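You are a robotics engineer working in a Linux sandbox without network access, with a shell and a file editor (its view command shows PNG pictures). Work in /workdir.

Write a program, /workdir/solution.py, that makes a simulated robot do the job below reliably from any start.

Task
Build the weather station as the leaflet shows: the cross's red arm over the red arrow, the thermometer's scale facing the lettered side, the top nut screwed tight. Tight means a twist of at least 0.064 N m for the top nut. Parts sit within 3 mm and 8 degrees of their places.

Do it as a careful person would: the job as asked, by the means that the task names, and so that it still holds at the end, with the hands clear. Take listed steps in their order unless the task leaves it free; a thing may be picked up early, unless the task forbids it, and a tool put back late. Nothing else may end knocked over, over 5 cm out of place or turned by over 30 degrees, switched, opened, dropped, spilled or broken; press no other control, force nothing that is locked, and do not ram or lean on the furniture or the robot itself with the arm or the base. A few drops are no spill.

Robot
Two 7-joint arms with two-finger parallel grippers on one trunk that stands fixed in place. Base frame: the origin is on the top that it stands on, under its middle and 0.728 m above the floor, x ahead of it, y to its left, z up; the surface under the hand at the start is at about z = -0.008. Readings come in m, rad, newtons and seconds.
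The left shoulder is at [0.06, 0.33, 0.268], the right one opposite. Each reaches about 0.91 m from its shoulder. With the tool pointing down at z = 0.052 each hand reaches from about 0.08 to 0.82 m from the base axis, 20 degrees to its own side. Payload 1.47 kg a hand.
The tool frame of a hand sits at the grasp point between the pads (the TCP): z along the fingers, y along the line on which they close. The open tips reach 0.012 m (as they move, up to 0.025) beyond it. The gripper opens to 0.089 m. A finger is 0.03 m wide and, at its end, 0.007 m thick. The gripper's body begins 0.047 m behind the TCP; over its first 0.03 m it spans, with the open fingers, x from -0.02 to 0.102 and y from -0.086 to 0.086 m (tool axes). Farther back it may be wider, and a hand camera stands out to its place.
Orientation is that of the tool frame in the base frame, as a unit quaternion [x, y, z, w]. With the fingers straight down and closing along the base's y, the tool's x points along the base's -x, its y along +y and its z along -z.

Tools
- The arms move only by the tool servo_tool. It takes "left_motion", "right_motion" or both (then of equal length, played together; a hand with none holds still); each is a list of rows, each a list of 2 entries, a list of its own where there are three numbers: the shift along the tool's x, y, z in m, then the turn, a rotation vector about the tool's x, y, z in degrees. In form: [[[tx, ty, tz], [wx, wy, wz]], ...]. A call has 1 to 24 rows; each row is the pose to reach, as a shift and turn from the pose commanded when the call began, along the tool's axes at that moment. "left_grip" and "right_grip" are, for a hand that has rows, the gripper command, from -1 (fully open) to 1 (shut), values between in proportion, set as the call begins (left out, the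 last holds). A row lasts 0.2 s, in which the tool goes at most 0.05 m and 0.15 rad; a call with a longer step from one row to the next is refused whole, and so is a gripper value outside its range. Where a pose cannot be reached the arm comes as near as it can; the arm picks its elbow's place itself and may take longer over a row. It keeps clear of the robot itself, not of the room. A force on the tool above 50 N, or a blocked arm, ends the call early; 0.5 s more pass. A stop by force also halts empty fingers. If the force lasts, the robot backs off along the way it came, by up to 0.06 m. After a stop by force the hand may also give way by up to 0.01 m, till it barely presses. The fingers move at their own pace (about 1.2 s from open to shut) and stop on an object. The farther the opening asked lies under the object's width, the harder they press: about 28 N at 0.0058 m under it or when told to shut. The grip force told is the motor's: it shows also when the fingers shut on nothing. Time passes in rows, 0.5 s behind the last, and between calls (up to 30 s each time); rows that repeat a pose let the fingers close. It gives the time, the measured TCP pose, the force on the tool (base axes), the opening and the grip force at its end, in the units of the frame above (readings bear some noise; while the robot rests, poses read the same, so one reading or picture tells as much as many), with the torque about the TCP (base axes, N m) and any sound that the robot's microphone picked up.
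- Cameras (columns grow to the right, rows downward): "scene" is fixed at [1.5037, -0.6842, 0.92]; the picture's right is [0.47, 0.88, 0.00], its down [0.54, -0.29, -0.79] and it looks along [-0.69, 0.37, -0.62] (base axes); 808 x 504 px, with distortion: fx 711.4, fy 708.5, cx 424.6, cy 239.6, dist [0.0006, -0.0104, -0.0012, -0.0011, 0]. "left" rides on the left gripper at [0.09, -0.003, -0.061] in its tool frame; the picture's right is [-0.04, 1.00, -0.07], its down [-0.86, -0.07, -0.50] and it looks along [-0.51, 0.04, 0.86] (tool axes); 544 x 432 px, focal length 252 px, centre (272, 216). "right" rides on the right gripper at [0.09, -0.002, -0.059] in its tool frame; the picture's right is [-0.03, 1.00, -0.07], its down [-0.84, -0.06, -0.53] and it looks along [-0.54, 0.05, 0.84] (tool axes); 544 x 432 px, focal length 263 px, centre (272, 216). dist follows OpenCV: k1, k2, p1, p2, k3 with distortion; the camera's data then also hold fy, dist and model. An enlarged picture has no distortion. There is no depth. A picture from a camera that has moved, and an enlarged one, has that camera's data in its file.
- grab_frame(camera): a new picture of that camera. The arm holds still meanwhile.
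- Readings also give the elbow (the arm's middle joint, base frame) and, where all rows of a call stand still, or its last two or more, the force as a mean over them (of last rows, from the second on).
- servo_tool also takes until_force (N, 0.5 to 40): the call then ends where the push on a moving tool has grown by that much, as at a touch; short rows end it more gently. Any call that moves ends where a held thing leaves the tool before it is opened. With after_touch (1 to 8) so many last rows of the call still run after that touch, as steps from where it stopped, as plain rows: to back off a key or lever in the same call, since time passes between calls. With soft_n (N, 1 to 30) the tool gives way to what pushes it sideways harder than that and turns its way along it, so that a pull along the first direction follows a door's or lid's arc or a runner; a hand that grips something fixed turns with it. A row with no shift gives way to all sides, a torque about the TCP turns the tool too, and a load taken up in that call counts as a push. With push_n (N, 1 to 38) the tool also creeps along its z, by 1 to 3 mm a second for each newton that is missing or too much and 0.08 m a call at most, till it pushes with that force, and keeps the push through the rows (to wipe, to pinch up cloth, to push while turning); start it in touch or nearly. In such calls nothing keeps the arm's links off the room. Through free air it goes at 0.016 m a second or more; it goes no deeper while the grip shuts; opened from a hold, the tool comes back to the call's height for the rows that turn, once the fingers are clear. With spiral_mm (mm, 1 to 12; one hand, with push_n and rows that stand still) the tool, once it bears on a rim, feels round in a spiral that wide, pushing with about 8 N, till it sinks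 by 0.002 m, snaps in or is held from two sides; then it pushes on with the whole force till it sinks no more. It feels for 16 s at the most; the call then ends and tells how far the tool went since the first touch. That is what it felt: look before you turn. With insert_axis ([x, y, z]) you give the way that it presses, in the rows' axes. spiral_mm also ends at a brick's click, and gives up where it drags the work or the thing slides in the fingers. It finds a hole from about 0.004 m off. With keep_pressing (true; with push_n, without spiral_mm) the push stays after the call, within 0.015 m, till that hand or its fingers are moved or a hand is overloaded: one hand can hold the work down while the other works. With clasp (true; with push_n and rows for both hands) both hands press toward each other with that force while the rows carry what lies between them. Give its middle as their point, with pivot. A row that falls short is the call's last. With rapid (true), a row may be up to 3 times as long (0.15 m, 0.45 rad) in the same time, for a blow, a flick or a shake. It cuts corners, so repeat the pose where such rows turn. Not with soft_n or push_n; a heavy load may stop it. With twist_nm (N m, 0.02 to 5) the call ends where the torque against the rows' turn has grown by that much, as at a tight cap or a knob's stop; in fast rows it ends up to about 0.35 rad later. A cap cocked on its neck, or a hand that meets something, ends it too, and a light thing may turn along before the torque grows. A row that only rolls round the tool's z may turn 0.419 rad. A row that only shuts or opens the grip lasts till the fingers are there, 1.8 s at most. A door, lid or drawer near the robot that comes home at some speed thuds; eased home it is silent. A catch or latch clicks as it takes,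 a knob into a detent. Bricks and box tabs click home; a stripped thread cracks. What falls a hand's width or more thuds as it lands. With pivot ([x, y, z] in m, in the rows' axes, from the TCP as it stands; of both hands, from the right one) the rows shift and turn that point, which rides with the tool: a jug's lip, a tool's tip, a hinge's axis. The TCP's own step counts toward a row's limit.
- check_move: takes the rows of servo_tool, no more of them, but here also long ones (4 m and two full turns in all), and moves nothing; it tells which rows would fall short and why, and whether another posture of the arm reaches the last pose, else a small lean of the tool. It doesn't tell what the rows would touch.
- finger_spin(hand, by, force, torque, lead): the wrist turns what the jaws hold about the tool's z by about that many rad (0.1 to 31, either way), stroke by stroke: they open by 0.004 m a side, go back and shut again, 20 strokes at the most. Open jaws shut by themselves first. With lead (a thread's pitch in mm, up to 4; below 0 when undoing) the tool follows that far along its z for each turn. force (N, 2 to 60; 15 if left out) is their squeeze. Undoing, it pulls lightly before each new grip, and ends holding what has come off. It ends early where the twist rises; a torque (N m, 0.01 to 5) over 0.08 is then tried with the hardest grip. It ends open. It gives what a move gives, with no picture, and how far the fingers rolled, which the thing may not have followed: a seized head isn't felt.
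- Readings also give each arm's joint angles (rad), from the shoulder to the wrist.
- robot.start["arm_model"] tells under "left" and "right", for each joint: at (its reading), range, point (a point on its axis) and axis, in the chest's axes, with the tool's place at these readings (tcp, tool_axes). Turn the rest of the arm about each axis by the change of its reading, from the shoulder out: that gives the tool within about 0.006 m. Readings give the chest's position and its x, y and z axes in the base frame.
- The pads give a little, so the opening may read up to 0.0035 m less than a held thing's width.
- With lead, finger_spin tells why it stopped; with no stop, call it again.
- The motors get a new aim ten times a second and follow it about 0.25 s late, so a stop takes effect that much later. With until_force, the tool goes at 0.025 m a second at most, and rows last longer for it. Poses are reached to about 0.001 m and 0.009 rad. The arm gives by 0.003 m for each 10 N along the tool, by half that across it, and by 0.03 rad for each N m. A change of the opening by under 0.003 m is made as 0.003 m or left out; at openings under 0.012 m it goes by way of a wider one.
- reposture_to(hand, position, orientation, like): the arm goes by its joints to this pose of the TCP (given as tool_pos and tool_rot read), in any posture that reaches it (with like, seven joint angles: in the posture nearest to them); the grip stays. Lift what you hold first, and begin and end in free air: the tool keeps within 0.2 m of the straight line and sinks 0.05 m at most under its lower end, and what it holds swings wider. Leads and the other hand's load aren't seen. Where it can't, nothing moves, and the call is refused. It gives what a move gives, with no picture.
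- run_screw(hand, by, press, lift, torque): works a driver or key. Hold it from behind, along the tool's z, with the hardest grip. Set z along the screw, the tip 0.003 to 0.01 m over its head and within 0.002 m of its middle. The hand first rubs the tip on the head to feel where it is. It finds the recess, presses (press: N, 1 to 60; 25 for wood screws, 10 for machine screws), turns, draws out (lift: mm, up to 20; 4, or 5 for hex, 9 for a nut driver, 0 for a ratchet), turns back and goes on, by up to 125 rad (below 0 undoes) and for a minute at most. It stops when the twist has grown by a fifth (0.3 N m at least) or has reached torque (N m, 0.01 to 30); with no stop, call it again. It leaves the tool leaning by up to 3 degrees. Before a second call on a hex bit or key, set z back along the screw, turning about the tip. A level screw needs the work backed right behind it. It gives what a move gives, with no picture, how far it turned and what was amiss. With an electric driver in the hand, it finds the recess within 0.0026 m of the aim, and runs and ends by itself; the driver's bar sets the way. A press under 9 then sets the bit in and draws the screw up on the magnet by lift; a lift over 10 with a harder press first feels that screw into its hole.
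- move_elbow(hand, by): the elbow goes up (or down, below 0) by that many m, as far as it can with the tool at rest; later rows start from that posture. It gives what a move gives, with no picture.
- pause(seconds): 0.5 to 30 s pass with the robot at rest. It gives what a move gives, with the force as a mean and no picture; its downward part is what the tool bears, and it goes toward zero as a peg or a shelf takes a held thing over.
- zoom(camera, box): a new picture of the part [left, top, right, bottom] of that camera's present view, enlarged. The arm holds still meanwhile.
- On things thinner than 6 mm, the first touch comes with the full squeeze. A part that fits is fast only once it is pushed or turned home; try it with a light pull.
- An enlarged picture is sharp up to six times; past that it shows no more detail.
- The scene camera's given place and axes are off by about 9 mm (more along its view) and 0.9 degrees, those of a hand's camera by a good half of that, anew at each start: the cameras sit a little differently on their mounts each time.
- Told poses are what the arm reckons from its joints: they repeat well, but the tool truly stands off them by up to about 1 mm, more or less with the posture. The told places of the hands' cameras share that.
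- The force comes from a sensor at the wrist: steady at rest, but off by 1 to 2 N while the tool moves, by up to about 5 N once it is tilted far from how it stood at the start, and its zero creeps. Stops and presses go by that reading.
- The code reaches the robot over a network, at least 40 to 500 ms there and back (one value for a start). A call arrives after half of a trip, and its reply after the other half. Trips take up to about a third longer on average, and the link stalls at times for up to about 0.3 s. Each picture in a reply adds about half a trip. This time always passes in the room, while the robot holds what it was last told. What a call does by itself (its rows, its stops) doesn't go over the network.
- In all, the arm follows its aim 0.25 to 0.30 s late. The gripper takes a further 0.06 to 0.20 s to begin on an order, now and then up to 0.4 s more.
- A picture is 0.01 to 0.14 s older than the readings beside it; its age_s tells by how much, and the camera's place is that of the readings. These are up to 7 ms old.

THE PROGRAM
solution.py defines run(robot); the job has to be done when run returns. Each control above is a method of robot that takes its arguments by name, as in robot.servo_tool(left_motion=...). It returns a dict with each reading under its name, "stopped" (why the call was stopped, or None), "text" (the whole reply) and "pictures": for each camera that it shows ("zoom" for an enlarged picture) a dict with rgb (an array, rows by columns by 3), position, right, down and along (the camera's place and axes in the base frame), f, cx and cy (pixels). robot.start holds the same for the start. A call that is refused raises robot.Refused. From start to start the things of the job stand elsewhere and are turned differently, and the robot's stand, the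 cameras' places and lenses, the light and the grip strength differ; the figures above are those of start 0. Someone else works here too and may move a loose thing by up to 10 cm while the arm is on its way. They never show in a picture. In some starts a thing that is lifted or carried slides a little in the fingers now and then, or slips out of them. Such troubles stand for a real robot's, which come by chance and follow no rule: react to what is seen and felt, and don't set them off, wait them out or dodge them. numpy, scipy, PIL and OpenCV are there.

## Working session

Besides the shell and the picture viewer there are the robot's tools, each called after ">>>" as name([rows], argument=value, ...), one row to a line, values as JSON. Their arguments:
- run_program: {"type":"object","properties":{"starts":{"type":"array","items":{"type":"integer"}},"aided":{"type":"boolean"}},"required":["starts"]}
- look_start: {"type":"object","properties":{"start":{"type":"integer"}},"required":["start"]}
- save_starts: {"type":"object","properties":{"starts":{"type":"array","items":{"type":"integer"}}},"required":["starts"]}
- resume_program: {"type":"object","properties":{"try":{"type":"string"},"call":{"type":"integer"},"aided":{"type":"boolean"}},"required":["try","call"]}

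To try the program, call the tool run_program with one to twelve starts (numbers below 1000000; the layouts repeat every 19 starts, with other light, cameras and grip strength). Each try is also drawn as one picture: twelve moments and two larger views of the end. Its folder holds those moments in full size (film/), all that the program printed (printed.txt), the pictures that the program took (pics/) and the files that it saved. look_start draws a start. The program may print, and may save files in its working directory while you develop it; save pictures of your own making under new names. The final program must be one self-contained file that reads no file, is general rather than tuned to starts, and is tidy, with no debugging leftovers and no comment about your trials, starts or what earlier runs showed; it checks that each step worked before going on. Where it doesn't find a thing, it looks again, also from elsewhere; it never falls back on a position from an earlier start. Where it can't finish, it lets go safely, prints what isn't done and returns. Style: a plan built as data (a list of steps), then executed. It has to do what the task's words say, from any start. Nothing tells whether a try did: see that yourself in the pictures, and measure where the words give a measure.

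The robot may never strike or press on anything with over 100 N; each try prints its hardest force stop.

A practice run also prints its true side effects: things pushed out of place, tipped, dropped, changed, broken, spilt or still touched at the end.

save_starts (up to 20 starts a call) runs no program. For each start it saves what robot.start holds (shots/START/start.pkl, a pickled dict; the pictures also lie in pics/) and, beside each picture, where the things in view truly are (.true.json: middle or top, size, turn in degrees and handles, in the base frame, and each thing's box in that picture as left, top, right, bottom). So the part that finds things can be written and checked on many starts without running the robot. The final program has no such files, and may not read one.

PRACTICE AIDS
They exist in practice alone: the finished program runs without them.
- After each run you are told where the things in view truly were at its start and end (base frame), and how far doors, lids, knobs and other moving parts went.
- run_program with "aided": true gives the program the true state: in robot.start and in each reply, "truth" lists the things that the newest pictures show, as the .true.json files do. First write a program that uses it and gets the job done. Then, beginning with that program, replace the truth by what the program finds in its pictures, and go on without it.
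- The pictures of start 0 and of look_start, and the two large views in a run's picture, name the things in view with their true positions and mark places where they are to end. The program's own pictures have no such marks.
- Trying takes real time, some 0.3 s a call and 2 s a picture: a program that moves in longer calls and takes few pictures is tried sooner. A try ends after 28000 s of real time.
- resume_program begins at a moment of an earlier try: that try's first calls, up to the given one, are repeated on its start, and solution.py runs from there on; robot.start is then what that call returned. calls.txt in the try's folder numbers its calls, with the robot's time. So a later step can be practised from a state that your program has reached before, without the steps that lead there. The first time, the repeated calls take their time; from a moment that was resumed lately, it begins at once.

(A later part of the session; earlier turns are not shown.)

View /workdir/dev/v.png

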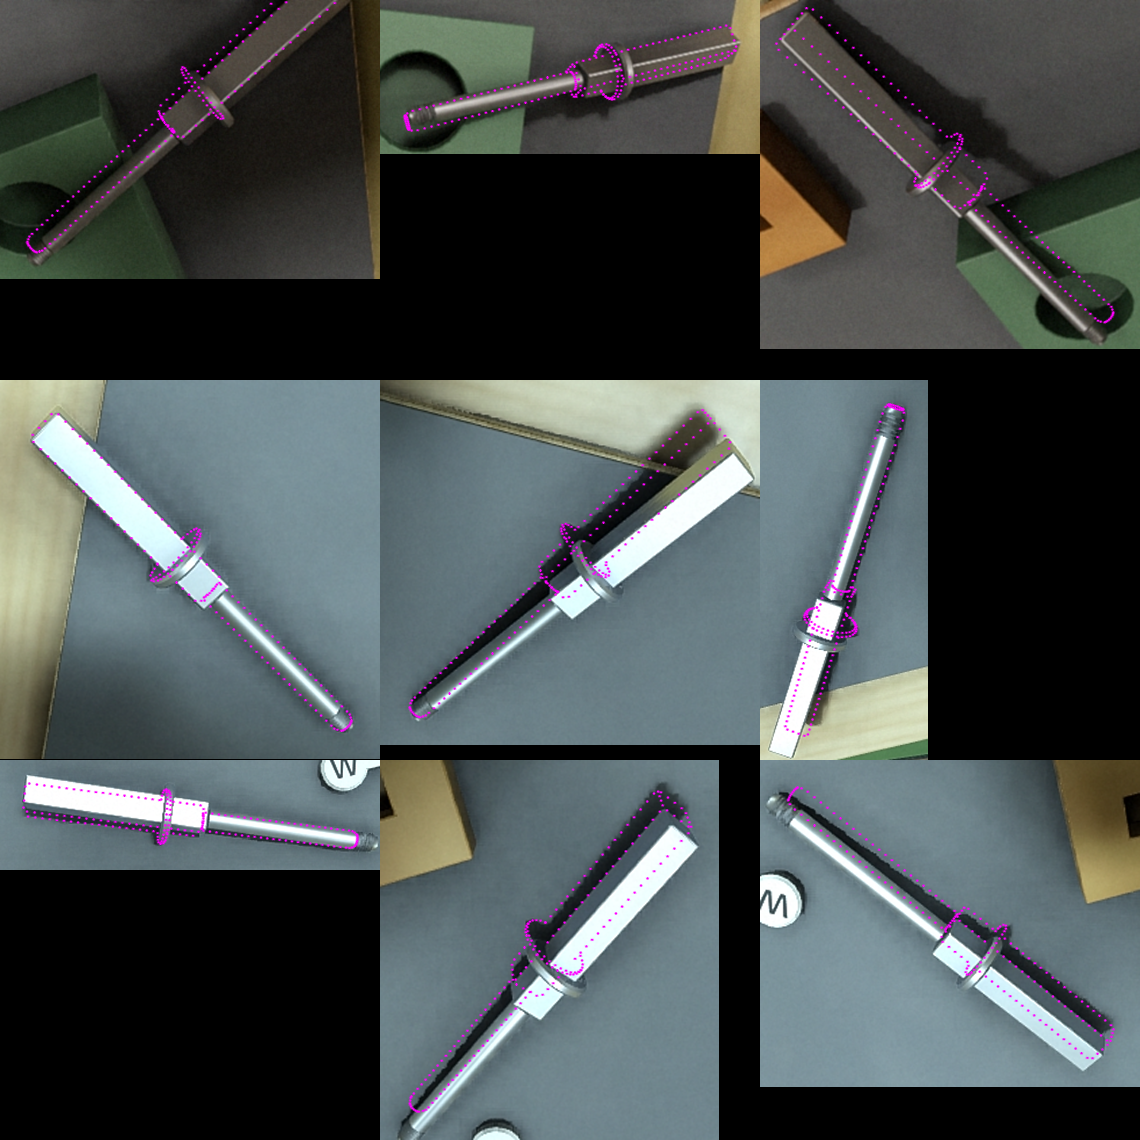

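```bash
cd /workdir && wc src/*.py && cat src/00_head.py src/10_geometry.py src/20_shapes.py
```

```text
    14     59    475 src/00_head.py
   101    332   2892 src/10_geometry.py
   169   1158   9395 src/20_shapes.py
   283   1830  14629 src/30_vision.py
   297   1767  15251 src/40_arm.py
   199   1365  10030 src/50_plan.py
   412   2639  22607 src/60_site.py
   205   1478  12361 src/70_eyes.py
   446   2260  21308 src/80_builder.py
  2126  12888 108948 total
"""Builds the weather station of the leaflet with two arms, a scene camera and two hand cameras."""

import itertools
from dataclasses import dataclass, field, replace
from functools import cached_property, lru_cache

import cv2
import numpy as np
from numpy.linalg import inv, norm
from scipy.ndimage import gaussian_filter1d, maximum_filter
from scipy.spatial import ConvexHull, KDTree
from scipy.spatial.distance import cdist
from scipy.spatial.transform import Rotation

# ---------------------------------------------------------------------------
# Frames. A pose is a 4 x 4 matrix; most helpers also take stacks of them.
# ---------------------------------------------------------------------------

MM = 0.001
X, Y, Z = np.eye(3)


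def shift(offset):
    offset = np.asarray(offset, float)
    pose = np.tile(np.eye(4), offset.shape[:-1] + (1, 1))
    pose[..., :3, 3] = offset
    return pose


def twist(rotvec):
    rotvec = np.asarray(rotvec, float)
    pose = np.tile(np.eye(4), rotvec.shape[:-1] + (1, 1))
    matrix = Rotation.from_rotvec(rotvec.reshape(-1, 3)).as_matrix()
    pose[..., :3, :3] = matrix.reshape(rotvec.shape[:-1] + (3, 3))
    return pose


def turn(axis, degrees):
    return twist(np.multiply.outer(np.radians(degrees), axis))


def about(point, rotation):
    """The rotation taken about a point instead of the origin."""
    return shift(point) @ rotation @ shift(-point)


def wobbles(degrees):
    """The 27 turns by plus, minus or none of so many degrees about each axis."""
    return twist(np.radians(list(itertools.product((0, -degrees, degrees), repeat=3))))


def nudge(vector):
    """The pose of a shift (first three numbers) and a rotation vector (last three)."""
    return shift(vector[:3]) @ twist(vector[3:6])


def origin(pose):
    return pose[..., :3, 3]


def axes_of(pose):
    return pose[..., :3, :3]


def apply(pose, points):
    return np.asarray(points) @ np.swapaxes(pose[..., :3, :3], -1, -2) + origin(pose)[..., None, :]


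def apply_one(pose, point):
    return pose[..., :3, :3] @ np.asarray(point, float) + origin(pose)


def lowest_point(pose, points):
    return (pose[..., 2, :3] @ points.T).min(-1) + pose[..., 2, 3]


def rotvec_of(pose):
    return Rotation.from_matrix(pose[..., :3, :3]).as_rotvec()


def heading(vector):
    return np.degrees(np.arctan2(vector[..., 1], vector[..., 0]))


def lean(pose):
    """Degrees between the pose's z and the vertical."""
    return np.degrees(np.arccos(np.clip(pose[..., 2, 2], -1, 1)))


def tilt(tool):
    """Degrees between the tool's z and straight down."""
    return 180 - lean(tool)


def levelled(pose, point=(0, 0, 0), leans=(0,)):
    """The pose turned about one of its points until it has the nearest of the leans."""
    angle = min(np.abs(leans) - lean(pose), key=abs)
    return about(apply_one(pose, point), turn(unit(np.cross(Z, pose[:3, 2])), angle)) @ pose


def wrap(degrees, period=360):
    return (degrees + period / 2) % period - period / 2


def unit(vectors):
    return vectors / np.maximum(norm(vectors, axis=-1, keepdims=True), 1e-12)


def blend(first, second, share):
    """The pose that lies this share of the way from the first to the second."""
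    between = inv(first) @ second
    return first @ shift(np.multiply.outer(share, origin(between))) \
        @ twist(np.multiply.outer(share, rotvec_of(between)))


# ---------------------------------------------------------------------------
# Shapes: unions of convex solids, with the edges and colours that a camera sees.
# The builders take millimetres; a finished shape is in metres.
# ---------------------------------------------------------------------------

CURVE, CREASE, LINE = range(3)


def block(*ranges):
    """Every combination of one number from each range; with three pairs, the corners of a box."""
    return np.array(list(itertools.product(*ranges)), float)


def circle(radius, z, x=0, y=0, sides=32):
    angle = np.arange(sides) * 2 * np.pi / sides
    return np.column_stack([x + radius * np.cos(angle), y + radius * np.sin(angle), z + 0 * angle])


def lathe(*profile, x=0, y=0, sides=32):
    """A round solid from its (radius, z) pairs."""
    return np.vstack([circle(radius, z, x, y, sides) for radius, z in profile])


def fin(outline, thickness):
    """A flat solid from its (x, z) outline."""
    return np.array([(x, side * thickness / 2, z) for x, z in outline for side in (-1, 1)])


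def rectangle(xs, ys, z):
    return np.array([(xs[i], ys[j], z) for i, j in ((0, 0), (1, 0), (1, 1), (0, 1))], float)


class Shape:
    def __init__(self, solids=(), marks=(), rings=(), clear=False):
        """solids: (colour, corners). marks: (outline, normal, colour or None), flat on a face.
        rings: dark lines printed round z. A clear shape hides no part of itself."""
        self.solids, self.marks, self.rings, self.clear = list(solids), list(marks), list(rings), clear
        self.corners = np.vstack([corners for _, corners in self.solids]) * MM
        self.middle = (self.corners.min(0) + self.corners.max(0)) / 2
        self.radius = norm(self.corners - self.middle, axis=1).max()
        hulls = [ConvexHull(corners * MM) for _, corners in self.solids]
        planes = [np.unique(hull.equations.round(6), axis=0) for hull in hulls]
        self.planes = np.vstack(planes)
        self.first_plane = np.cumsum([0] + [len(p) for p in planes[:-1]])
        self._sample_edges(hulls)
        self._sample_skin(hulls)
        self.typical = 0.87 if any(self.colour) else 0.77   # the agreement that a fair picture of it reaches

    def __add__(self, other):
        return Shape(self.solids + other.solids, self.marks + other.marks, self.rings + other.rings)

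    def _sample_edges(self, hulls):
        segments = []
        for hull in hulls:
            for face, others in enumerate(hull.neighbors):
                for corner, other in enumerate(others):
                    normals = hull.equations[[face, other], :3]
                    if other > face and normals[0] @ normals[1] < 0.9999:
                        ends = hull.points[np.delete(hull.simplices[face], corner)]
                        segments.append((*ends, *normals, CREASE if normals[0] @ normals[1] < 0.6 else CURVE))
        for line, normal, _ in self.marks:
            segments += [(a, b, normal, normal, CREASE) for a, b in zip(line * MM, np.roll(line, -1, 0) * MM)]
        for ring in self.rings:
            for a, b in zip(ring * MM, np.roll(ring, -1, 0) * MM):
                outward = unit((a + b) * (1, 1, 0))
                segments.append((a, b, outward, outward, LINE))
        rows = []
        for a, b, left, right, kind in segments:
            count = max(1, round(norm(b - a) / max(2 * MM, self.radius / 25)))
            rows += [(a + (b - a) * (i + 0.5) / count, unit(b - a), left, right, kind) for i in range(count)]
        self.edge, self.along, self.left, self.right, self.kind = map(np.array, zip(*rows))

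    def _sample_skin(self, hulls):
        faces = [(hull.points[corners], plane[:3], colour) for hull, (colour, _) in zip(hulls, self.solids)
                 for corners, plane in zip(hull.simplices, hull.equations)]
        faces += [(line[[0, i, i + 1]] * MM + normal * 1e-5, normal, colour)
                  for line, normal, colour in self.marks if colour for i in range(1, len(line) - 1)]
        triangles, normals, colours = map(np.array, zip(*faces))
        areas = norm(np.cross(triangles[:, 1] - triangles[:, 0], triangles[:, 2] - triangles[:, 0]), axis=1) / 2
        for colour in np.unique(colours):
            areas[colours == colour] *= max(1, 0.06 * areas.sum() / areas[colours == colour].sum())

        def scatter(count):
            chosen = np.searchsorted(np.cumsum(areas) / areas.sum(), (np.arange(count) + 0.5) / count)
            shares = np.random.default_rng(0).dirichlet((1, 1, 1), count)
            return np.einsum("nk,nkd->nd", shares, triangles[chosen]), normals[chosen], colours[chosen]

        self.skin, self.normal, self.colour = scatter(500)
        for line, normal, colour in self.marks:
            offsets = self.skin[:, None] - line * MM
            sides = np.sign(np.cross(np.roll(line, -1, 0) - line, offsets) @ normal)
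            if colour:
                self.colour[(abs(sides.sum(1)) == len(line)) & (abs(offsets[:, 0] @ normal) < 1e-4)] = colour
        cloud = np.vstack([self.corners, self.edge, scatter(4000)[0]])
        self.cloud = cloud[np.unique(np.round(cloud / max(4 * MM, self.radius / 20)), axis=0, return_index=True)[1]]

    def hides(self, pose, eye, points, swell=-0.3 * MM):
        """Which of the points lie inside or behind this shape, seen from the eye."""
        hidden = np.zeros(len(points), bool)
        back = inv(pose)
        eye, points = apply_one(back, eye), apply(back, points)
        near = norm(np.cross(unit(points - eye), self.middle - eye), axis=1) < self.radius + 2 * MM
        if near.any():
            at_point = points[near] @ self.planes[:, :3].T + self.planes[:, 3] - swell
            at_eye = self.planes[:, :3] @ eye + self.planes[:, 3] - swell
            crossing = at_point / (at_point - at_eye + 1e-15)
            enter = np.where(at_point > 0, np.where(at_eye < 0, crossing, 2), 0)
            leave = np.where((at_point <= 0) & (at_eye > 0), crossing, 1)
            hidden[near] = (np.maximum.reduceat(enter, self.first_plane, 1)
                            < np.minimum.reduceat(leave, self.first_plane, 1)).any(1)
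        return hidden


def bored(radius, height):
    """The two mouths of the bore that takes the mast's rod."""
    return [(circle(radius, height, sides=16), Z, None), (circle(radius, 0, sides=16), -Z, None)]


def cross_shape():
    arm = [block((13, 43), (-3, 3), (0, 5)), lathe((10.1, 0), (10.1, 4.4), x=51.3, sides=16)]
    solids = [("white", block((-13, 13), (-13, 13), (0, 16)))]
    solids += [("red" if angle == 90 else "white", apply(turn(Z, angle), piece))
               for angle in (0, 90, 180, 270) for piece in arm]
    return Shape(solids, [(rectangle((-6.5, 6.5), (-6.5, 6.5), z), side, None) for z, side in ((16, Z), (0, -Z))])


def rotor_shape():
    dome = lathe(*[(14 * np.cos(a), 14 * np.sin(a)) for a in np.radians((0, 22, 45, 68, 88))], sides=16)
    arm = [block((11, 40), (-2, 2), (9.7, 14.8)), apply(shift((53, 2, 13.8)) @ turn(X, 90), dome)]
    solids = [lathe((12, 0), (12, 16))] + [apply(turn(Z, angle), piece) for angle in (0, 120, 240) for piece in arm]
    return Shape([("yellow", solid) for solid in solids], bored(4.5, 16))


def leaflet_shape():
    face = shift((0, -96, 3)) @ turn(X, 60)
    picture = apply(face, rectangle((47, 194), (24, 71), 0))
    return Shape([("", apply(face, block((-210, 210), (0, 303), (-3, 0))))], [(picture, face[:3, 2], "green")])


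BASE = Shape([("green", block((-140, 140), (-45, 45), (-28, 0)))],
             [(circle(20.65, 0, x=-105), Z, None),
              (rectangle((-6.55, 6.55), (-6.55, 6.55), 0), Z, None),
              (rectangle((89.4, 120.6), (-4.55, 4.55), 0), Z, None),
              (np.array([(-10, 20.3, 0), (10, 20.3, 0), (0, 42.3, 0)]), Z, "red")])
BOARD = Shape([("", block((-400, 400), (-180, 140), (-37, -28)))])
LEAFLET = leaflet_shape()
MAST = Shape([("", block((-5.8, 5.8), (-5.8, 5.8), (0, 75.4))), ("", lathe((11.9, 58.4), (11.9, 59.3), (11.2, 60))),
              ("", lathe((4, 76), (4, 148), (3.15, 150), sides=24))], [(circle(11.2, 60), Z, None)])
MAST_HOLDER = Shape([("amber", block((-25, 25), (-25, 25), (-4, 15.5)))])
CROSS = cross_shape()
SPACER = Shape([("black", lathe((9, 0), (9, 16)))], bored(4.5, 16))
VANE = Shape([("red", lathe((12, 0), (12, 16))),
              ("red", block((-47, 47), (-2.3, 2.3), (5.5, 10))),
              ("red", fin(((-66, 0), (-66, 26), (-42, 12), (-42, 0)), 4.6)),
              ("red", fin(((44, 0), (44, 14), (67, 7)), 4.6))], bored(4.5, 16))
ROTOR = rotor_shape()
NUT = Shape([("blue", lathe((13.05, 0), (13.05, 14.7), (11.9, 16), sides=12))],
            [(circle(11.9, 16, sides=12), Z, None), (circle(13.05, 14.7, sides=12), Z, None),
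             (circle(4, 0, sides=16), -Z, None)])
TUBE = Shape([("", lathe((20, 0), (20, 75)))], [(circle(17, 75), Z, None)],
             [circle(20.1, z) for z in range(26, 67, 8)], clear=True)
FUNNEL = Shape([("blue", lathe((18, 9.5), (27.4, 21), (27.4, 31))), ("blue", lathe((16.4, 0), (16.4, 10)))],
               [(circle(25.4, 31), Z, None)])
THERMOMETER = Shape([("orange", block((-15, 15), (-4, 4), (0, 90)))],
                    [(apply(turn(X, 90), rectangle((-15, 15), (0, 90), 4)), -Y, "cream"),
                     (apply(turn(X, 90), circle(4, 4, y=25.5, sides=8)), -Y, "red")])
THERMOMETER_HOLDER = Shape([("amber", block((-30, 30), (-18, 18), (-4, 13)))])
```

```bash
cd /workdir && cat src/30_vision.py
```

```text
# ---------------------------------------------------------------------------
# Seeing: colours propose a place, a shape's outline locks on, its edges are fitted.
# A "body" is a (shape, pose) pair.
# ---------------------------------------------------------------------------

# Hue range in degrees and least saturation, with the work board taken as neutral grey.
HUES = {"red": (-18, 24, 0.45), "orange": (3, 39, 0.55), "amber": (16, 49, 0.5), "yellow": (27, 60, 0.52),
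        "green": (75, 160, 0.2), "blue": (195, 245, 0.3)}
MATT_SHARE = 0.6    # so much of a surface shows its colour at least; the rest may shine
DIRECTIONS = 8


def ramp(values, low, high):
    return np.clip((values - low) / (high - low), 0, 1)


def ranked(items):
    """The items by their first entry, a score; best first."""
    return sorted(items, key=lambda item: -item[0])


@dataclass
class Camera:
    name: str
    picture: dict
    correction: np.ndarray = field(default_factory=lambda: np.eye(4))
    grey: np.ndarray = None


@dataclass
class View:
    """A picture without distortion. `told` is the camera's pose as the robot gives it."""
    rgb: np.ndarray
    camera: Camera
    told: np.ndarray
    focal: np.ndarray
    centre: np.ndarray
    limbs: list = field(default_factory=list)

    @classmethod
    def of(cls, picture, camera, limbs=()):
        told = shift(picture["position"])
        left, _, right = np.linalg.svd(np.column_stack([picture[axis] for axis in ("right", "down", "along")]))
        told[:3, :3] = left @ right
        return cls(picture["rgb"], camera, told, np.full(2, float(picture["f"])),
                   np.array([picture["cx"], picture["cy"]]) - 0.5, list(limbs))

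    @property
    def eye(self):
        return self.told @ self.camera.correction

    @property
    def size(self):
        return np.array(self.rgb.shape[1::-1])

    def project(self, points):
        seen = (points - origin(self.eye)) @ self.eye[:3, :3]
        return self.centre + self.focal * seen[..., :2] / np.maximum(seen[..., 2:], 1e-3)

    def lands(self, pixels, height, up=Z):
        """Where the rays through pixels meet the plane at this height."""
        eye = self.eye
        rays = (pixels - self.centre) / self.focal @ eye[:3, :2].T + eye[:3, 2]
        return origin(eye) + rays * (height - origin(eye) @ up) / (rays @ up)[..., None]

    def grain(self, point):
        """The metres that one pixel covers at a point."""
        return max((point - origin(self.eye)) @ self.eye[:3, 2], 0.02) / self.focal[0]

    def holds(self, pixels, border=1):
        return ((pixels >= border) & (pixels <= self.size - 1 - border)).all(-1)

    def shows(self, points, bodies, border=1):
        seen = self.holds(self.project(points), border)
        for shape, pose in bodies:
            seen[seen] = ~shape.hides(pose, origin(self.eye), points[seen])
        for shape, pose in self.limbs:
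            seen[seen] = ~shape.hides(pose, origin(self.eye), points[seen], 0.7 * MM)
        return seen

    def patch(self, points, border, grain):
        """The part round some points, no finer than the grain, with a border in metres."""
        pixels, own = self.project(points), self.grain(points.mean(0))
        low = np.clip(np.floor(pixels.min(0) - border / own), 0, self.size - 16).astype(int)
        high = np.clip(np.ceil(pixels.max(0) + border / own), low + 16, self.size).astype(int)
        size = np.maximum(np.round((high - low) * min(own / grain, 1)), 4).astype(int)
        rgb = cv2.resize(self.rgb[low[1]:high[1], low[0]:high[0]].astype(np.float32), tuple(size),
                         interpolation=cv2.INTER_AREA)
        scale = size / (high - low)
        return replace(self, rgb=rgb, focal=self.focal * scale, centre=(self.centre - low + 0.5) * scale - 0.5)

    @cached_property
    def tone(self):
        return np.log(self.rgb.astype(np.float32) + 25)

    @cached_property
    def hsv(self):
        grey = self.camera.grey if self.camera.grey is not None else np.full(3, 100)
        return cv2.cvtColor((self.rgb / grey).astype(np.float32), cv2.COLOR_RGB2HSV)

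    def likeness(self, colour):
        """For each pixel, from 0 to 1, how well it has the named colour."""
        if colour == "striped":
            tone = cv2.GaussianBlur(self.tone[..., 0], (0, 0), 0.7)
            return ramp(cv2.morphologyEx(tone, cv2.MORPH_BLACKHAT, np.ones((5, 5))), 0.04, 0.12)
        hue, saturation, value = np.moveaxis(self.hsv, -1, 0)
        if colour == "black":
            return ramp(value, 0.72, 0.5) * ramp(saturation * value, 0.25, 0.15)
        if colour == "white":
            return ramp(value, 0.8, 1.2) * ramp(saturation, 0.35, 0.2)
        if colour == "cream":
            return ramp(value, 0.6, 0.9) * ramp(saturation, 0.6, 0.45)
        low, high, vivid = HUES[colour]
        off = abs(wrap(hue - (low + high) / 2)) - (high - low) / 2
        return ramp(off, 4, -3) * ramp(saturation, vivid - 0.1, vivid + 0.08) * ramp(value, 0.15, 0.3)

    @cached_property
    def contours(self):
        """For each direction a map of the edges across it, then for each a map of the dark lines."""
        tone = cv2.GaussianBlur(self.tone, (0, 0), 0.6)
        du, dv = (cv2.Sobel(tone, -1, i, 1 - i, scale=1 / 8) for i in (1, 0))
        duu, duv, dvv = (cv2.Sobel(tone[..., 0], -1, i, 2 - i, scale=1 / 4) for i in (2, 1, 0))
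        angles = np.arange(DIRECTIONS) * np.pi / DIRECTIONS
        turns = np.column_stack([np.cos(angles), np.sin(angles)]).astype(np.float32)
        edges = np.array([norm(c * du + s * dv, axis=-1) for c, s in turns])
        lines = np.array([c * c * duu + 2 * c * s * duv + s * s * dvv for c, s in turns])
        maps = [ramp(layers - 1.5 * abs(np.roll(layers, DIRECTIONS // 2, 0)), 0.005, full)
                for layers, full in ((edges, 0.06), (lines, 0.04))]
        return np.array([cv2.GaussianBlur(0.7 * cv2.dilate(layer, np.ones((3, 3))) + 0.3 * layer, (0, 0), 0.6)
                         for layer in np.concatenate(maps)])


def outline(shape, pose, view, bodies):
    """The shape's visible edge points: their indices, their pixels and the edges' normals there."""
    sight = unit(apply_one(inv(pose), origin(view.eye)) - shape.edge)
    left, right = (shape.left * sight).sum(1), (shape.right * sight).sum(1)
    facing = np.where(shape.kind == CURVE, left * right < 0, np.maximum(left, right) > 0.1)
    index = np.flatnonzero(facing & (abs((shape.along * sight).sum(1)) < 0.96))
    index = index[view.shows(apply(pose, shape.edge[index]), bodies if shape.clear else [(shape, pose), *bodies])]
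    pixels = view.project(apply(pose, shape.edge[index]))
    along = unit(view.project(apply(pose, shape.edge[index] + shape.along[index] * 1e-4)) - pixels)
    return index, pixels, along[:, ::-1] * (1, -1)


def visible_skin(shape, pose, view, bodies):
    """The indices of the shape's visible surface points, and how squarely each is seen."""
    facing = (shape.normal * unit(apply_one(inv(pose), origin(view.eye)) - shape.skin)).sum(1)
    index = np.flatnonzero(facing > 0.15)
    index = index[view.shows(apply(pose, shape.skin[index]), [(shape, pose), *bodies])]
    return index, facing[index]


def score_maps(shape, guesses, view, bodies, span, grain):
    """A patch of the view, and for each guessed pose how well it fits there when shifted by up to the span."""
    patch = view.patch(apply(np.array(guesses), shape.corners).reshape(-1, 3), span + 6 * grain, grain)
    steps = round(span / patch.grain(apply_one(guesses[0], shape.middle)))
    colours = sorted(set(shape.colour) - {""})
    layers = np.concatenate([patch.contours] + [patch.likeness(colour)[None] for colour in colours])
    windows = np.lib.stride_tricks.sliding_window_view(
        np.pad(layers, ((0, 0), (steps, steps), (steps, steps))), (2 * steps + 1,) * 2, (1, 2))

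    def mean(layer, pixels, weights):
        u, v = np.round(pixels).astype(int).T
        return np.tensordot(weights / (weights.sum() + 3), windows[layer, v, u], 1)

    maps = []
    for pose in guesses:
        index, pixels, normals = outline(shape, pose, patch, bodies)
        direction = np.round(heading(normals) * DIRECTIONS / 180).astype(int) % DIRECTIONS
        rarity = np.sqrt(len(index) / DIRECTIONS / np.bincount(direction)[direction])
        score = mean(direction + DIRECTIONS * (shape.kind[index] == LINE), pixels, rarity)
        if colours:
            index, facing = visible_skin(shape, pose, patch, bodies)
            pixels = patch.project(apply(pose, shape.skin[index]))
            shares = [np.minimum(mean(2 * DIRECTIONS + i, pixels[own], facing[own]) / MATT_SHARE, 1)
                      for i, colour in enumerate(colours) if facing[own := shape.colour[index] == colour].sum() > 3]
            score = np.sqrt(score * np.mean(shares or [0], axis=0))
        maps.append(score)
    return patch, np.array(maps)


def slide(shape, guesses, view, bodies, span, grain, up=Z):
    """Slides each guessed pose over the picture by up to the span, at its height. Gives its best (score, pose)."""
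    patch, maps = score_maps(shape, guesses, view, bodies, span, grain)
    found = []
    for pose, score in zip(guesses, maps):
        offset = np.flip(np.unravel_index(score.argmax(), score.shape)) - len(score) // 2
        middle = apply_one(pose, shape.middle)
        moved = patch.lands(patch.project(middle) + offset, middle @ up, up)
        found.append((float(score.max()), shift(moved - middle) @ pose))
    return found


def lock_on(shape, guesses, view, bodies, span, grain, up=Z):
    return ranked(slide(shape, guesses, view, bodies, span, grain, up))[0]


def agreement(shape, pose, view, bodies):
    """From 0 to 1, how well the picture shows the shape at just this pose."""
    return lock_on(shape, [pose], view, bodies, 0, max(0.4 * MM, shape.radius / 150))[0]


def match_edges(shape, pose, view, bodies, reach):
    """Looks across each visible edge, up to the reach, for its counterpart in the picture."""
    patch = view.patch(apply(pose, shape.corners), 3 * reach, reach / 5)
    grain = patch.grain(apply_one(pose, shape.middle))
    index, pixels, normals = outline(shape, pose, patch, bodies)
    if len(index) < 6:
        return None
    steps = max(round(2 * reach / grain), 3)
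    offsets = np.arange(-steps - 5, steps + 6) / 2
    across = pixels[:, None] + normals[:, None] * offsets[:, None]
    profile = 0
    for side in (-1, 0, 1):
        spots = (across + side * normals[:, None, ::-1] * (1, -1)).astype(np.float32)
        profile = profile + cv2.remap(patch.tone, spots, None, cv2.INTER_LINEAR, borderMode=cv2.BORDER_REPLICATE) / 3
    edge = norm(gaussian_filter1d(profile, 1.6, axis=1, order=1), axis=2)
    line = 2 * gaussian_filter1d(profile[..., 0], 2.2, axis=1, order=2)
    response = np.where((shape.kind[index] == LINE)[:, None], line, edge)
    before, here, after = response[:, 4:-6], response[:, 5:-5], response[:, 6:-4]
    peaks = np.where((here > before) & (here >= after) & (here > 0), here, 0)
    best = (np.sqrt(peaks) * np.exp(-0.8 * (offsets[5:-5] / offsets[-6]) ** 2)).argmax(1)
    before, here, after, peak = (a[np.arange(len(index)), best] for a in (before, here, after, peaks))
    offset = offsets[5 + best] + np.clip(0.25 * (before - after) / np.minimum(before - 2 * here + after, -1e-9), -1, 1)
    weight = ramp(peak, 0.003, 0.02) * patch.holds(pixels, steps / 2 + 2)
    return patch, shape.edge[index], pixels + normals * offset[:, None], normals * grain, weight


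def fit(shape, views, place, count, bodies, reaches, trust=15, poses=None):
    """Finds the numbers x, each of unit spread, for which place(x, view) lays the shape on its edges.
    A view weighs as much as `trust` edge points. The poses tell where each view shows the shape."""
    x = np.zeros(count)
    poses = [place(x, view) for view in views] if poses is None else poses
    for reach in reaches:
        matches = [(view, match) for view, pose in zip(views, poses)
                   if (match := match_edges(shape, pose, view, bodies, reach))]
        if not matches:
            break

        def misses(trial):
            return np.concatenate([((patch.project(apply(place(trial, view), points)) - pixels) * normals).sum(1)
                                   for view, (patch, points, pixels, normals, _) in matches])

        noise = np.concatenate([np.maximum(0.12 * MM, 0.5 * norm(match[3], axis=1)) for _, match in matches])
        weights = np.concatenate([match[4] * min(1, trust / len(match[4])) for _, match in matches]) / noise ** 2
        miss = misses(x)
        slopes = np.column_stack([(misses(x + 1e-3 * step) - miss) / 1e-3 for step in np.eye(count)])
        step = np.zeros(count)
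        for scale in (3, 0.6, 0.4, 0.25, 0.15, 0.15):
            robust = weights / (1 + ((miss + slopes @ step) / np.maximum(scale * reach, noise)) ** 2)
            step = -np.linalg.solve(slopes.T * robust @ slopes + np.eye(count), slopes.T * robust @ miss + x)
        x = x + step
        poses = [place(x, view) for view in views]
    return x


def refine(shape, guess, views, bodies, spread, reaches, axes=None, seen_at=None):
    """Fits a pose near the guess. The spread allows three shifts (m) and three turns (degrees)
    along and about the given axes, else those of the base frame through the shape's middle."""
    axes = shift(apply_one(guess, shape.middle)) if axes is None else axes
    spread = np.append(spread[:3], np.radians(spread[3:]))
    within = inv(axes) @ guess

    def place(x, _=None):
        return axes @ nudge(x * spread) @ within

    return place(fit(shape, views, place, 6, bodies, reaches, poses=seen_at))


def blobs(view, colour, radius, height, centre, extent):
    """Points at this height, within the extent of the centre, that show a spot of the colour; best first."""
    pitch = max(2 * MM, radius / 6)
    line = np.arange(-extent, extent, pitch)
    grid = np.dstack([*np.meshgrid(line + centre[0], line + centre[1]), np.full((len(line),) * 2, height)])
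    grain = view.grain(np.append(centre[:2], height))
    patch = view.patch(grid[::4, ::4].reshape(-1, 3), 0.02, 0.6 * MM if colour == "striped" else max(grain, MM))
    likeness = cv2.blur(patch.likeness(colour), (3, 3))
    plan = cv2.remap(likeness, patch.project(grid).astype(np.float32), None, cv2.INTER_LINEAR)
    spots = cv2.GaussianBlur(plan, (0, 0), 0.6 * radius / pitch) - 0.6 * cv2.GaussianBlur(plan, (0, 0), 2 * radius / pitch)
    peaks = (spots == maximum_filter(spots, round(2 * radius / pitch))) & (spots > 0.03)
    return grid[peaks][np.argsort(-spots[peaks])]
```

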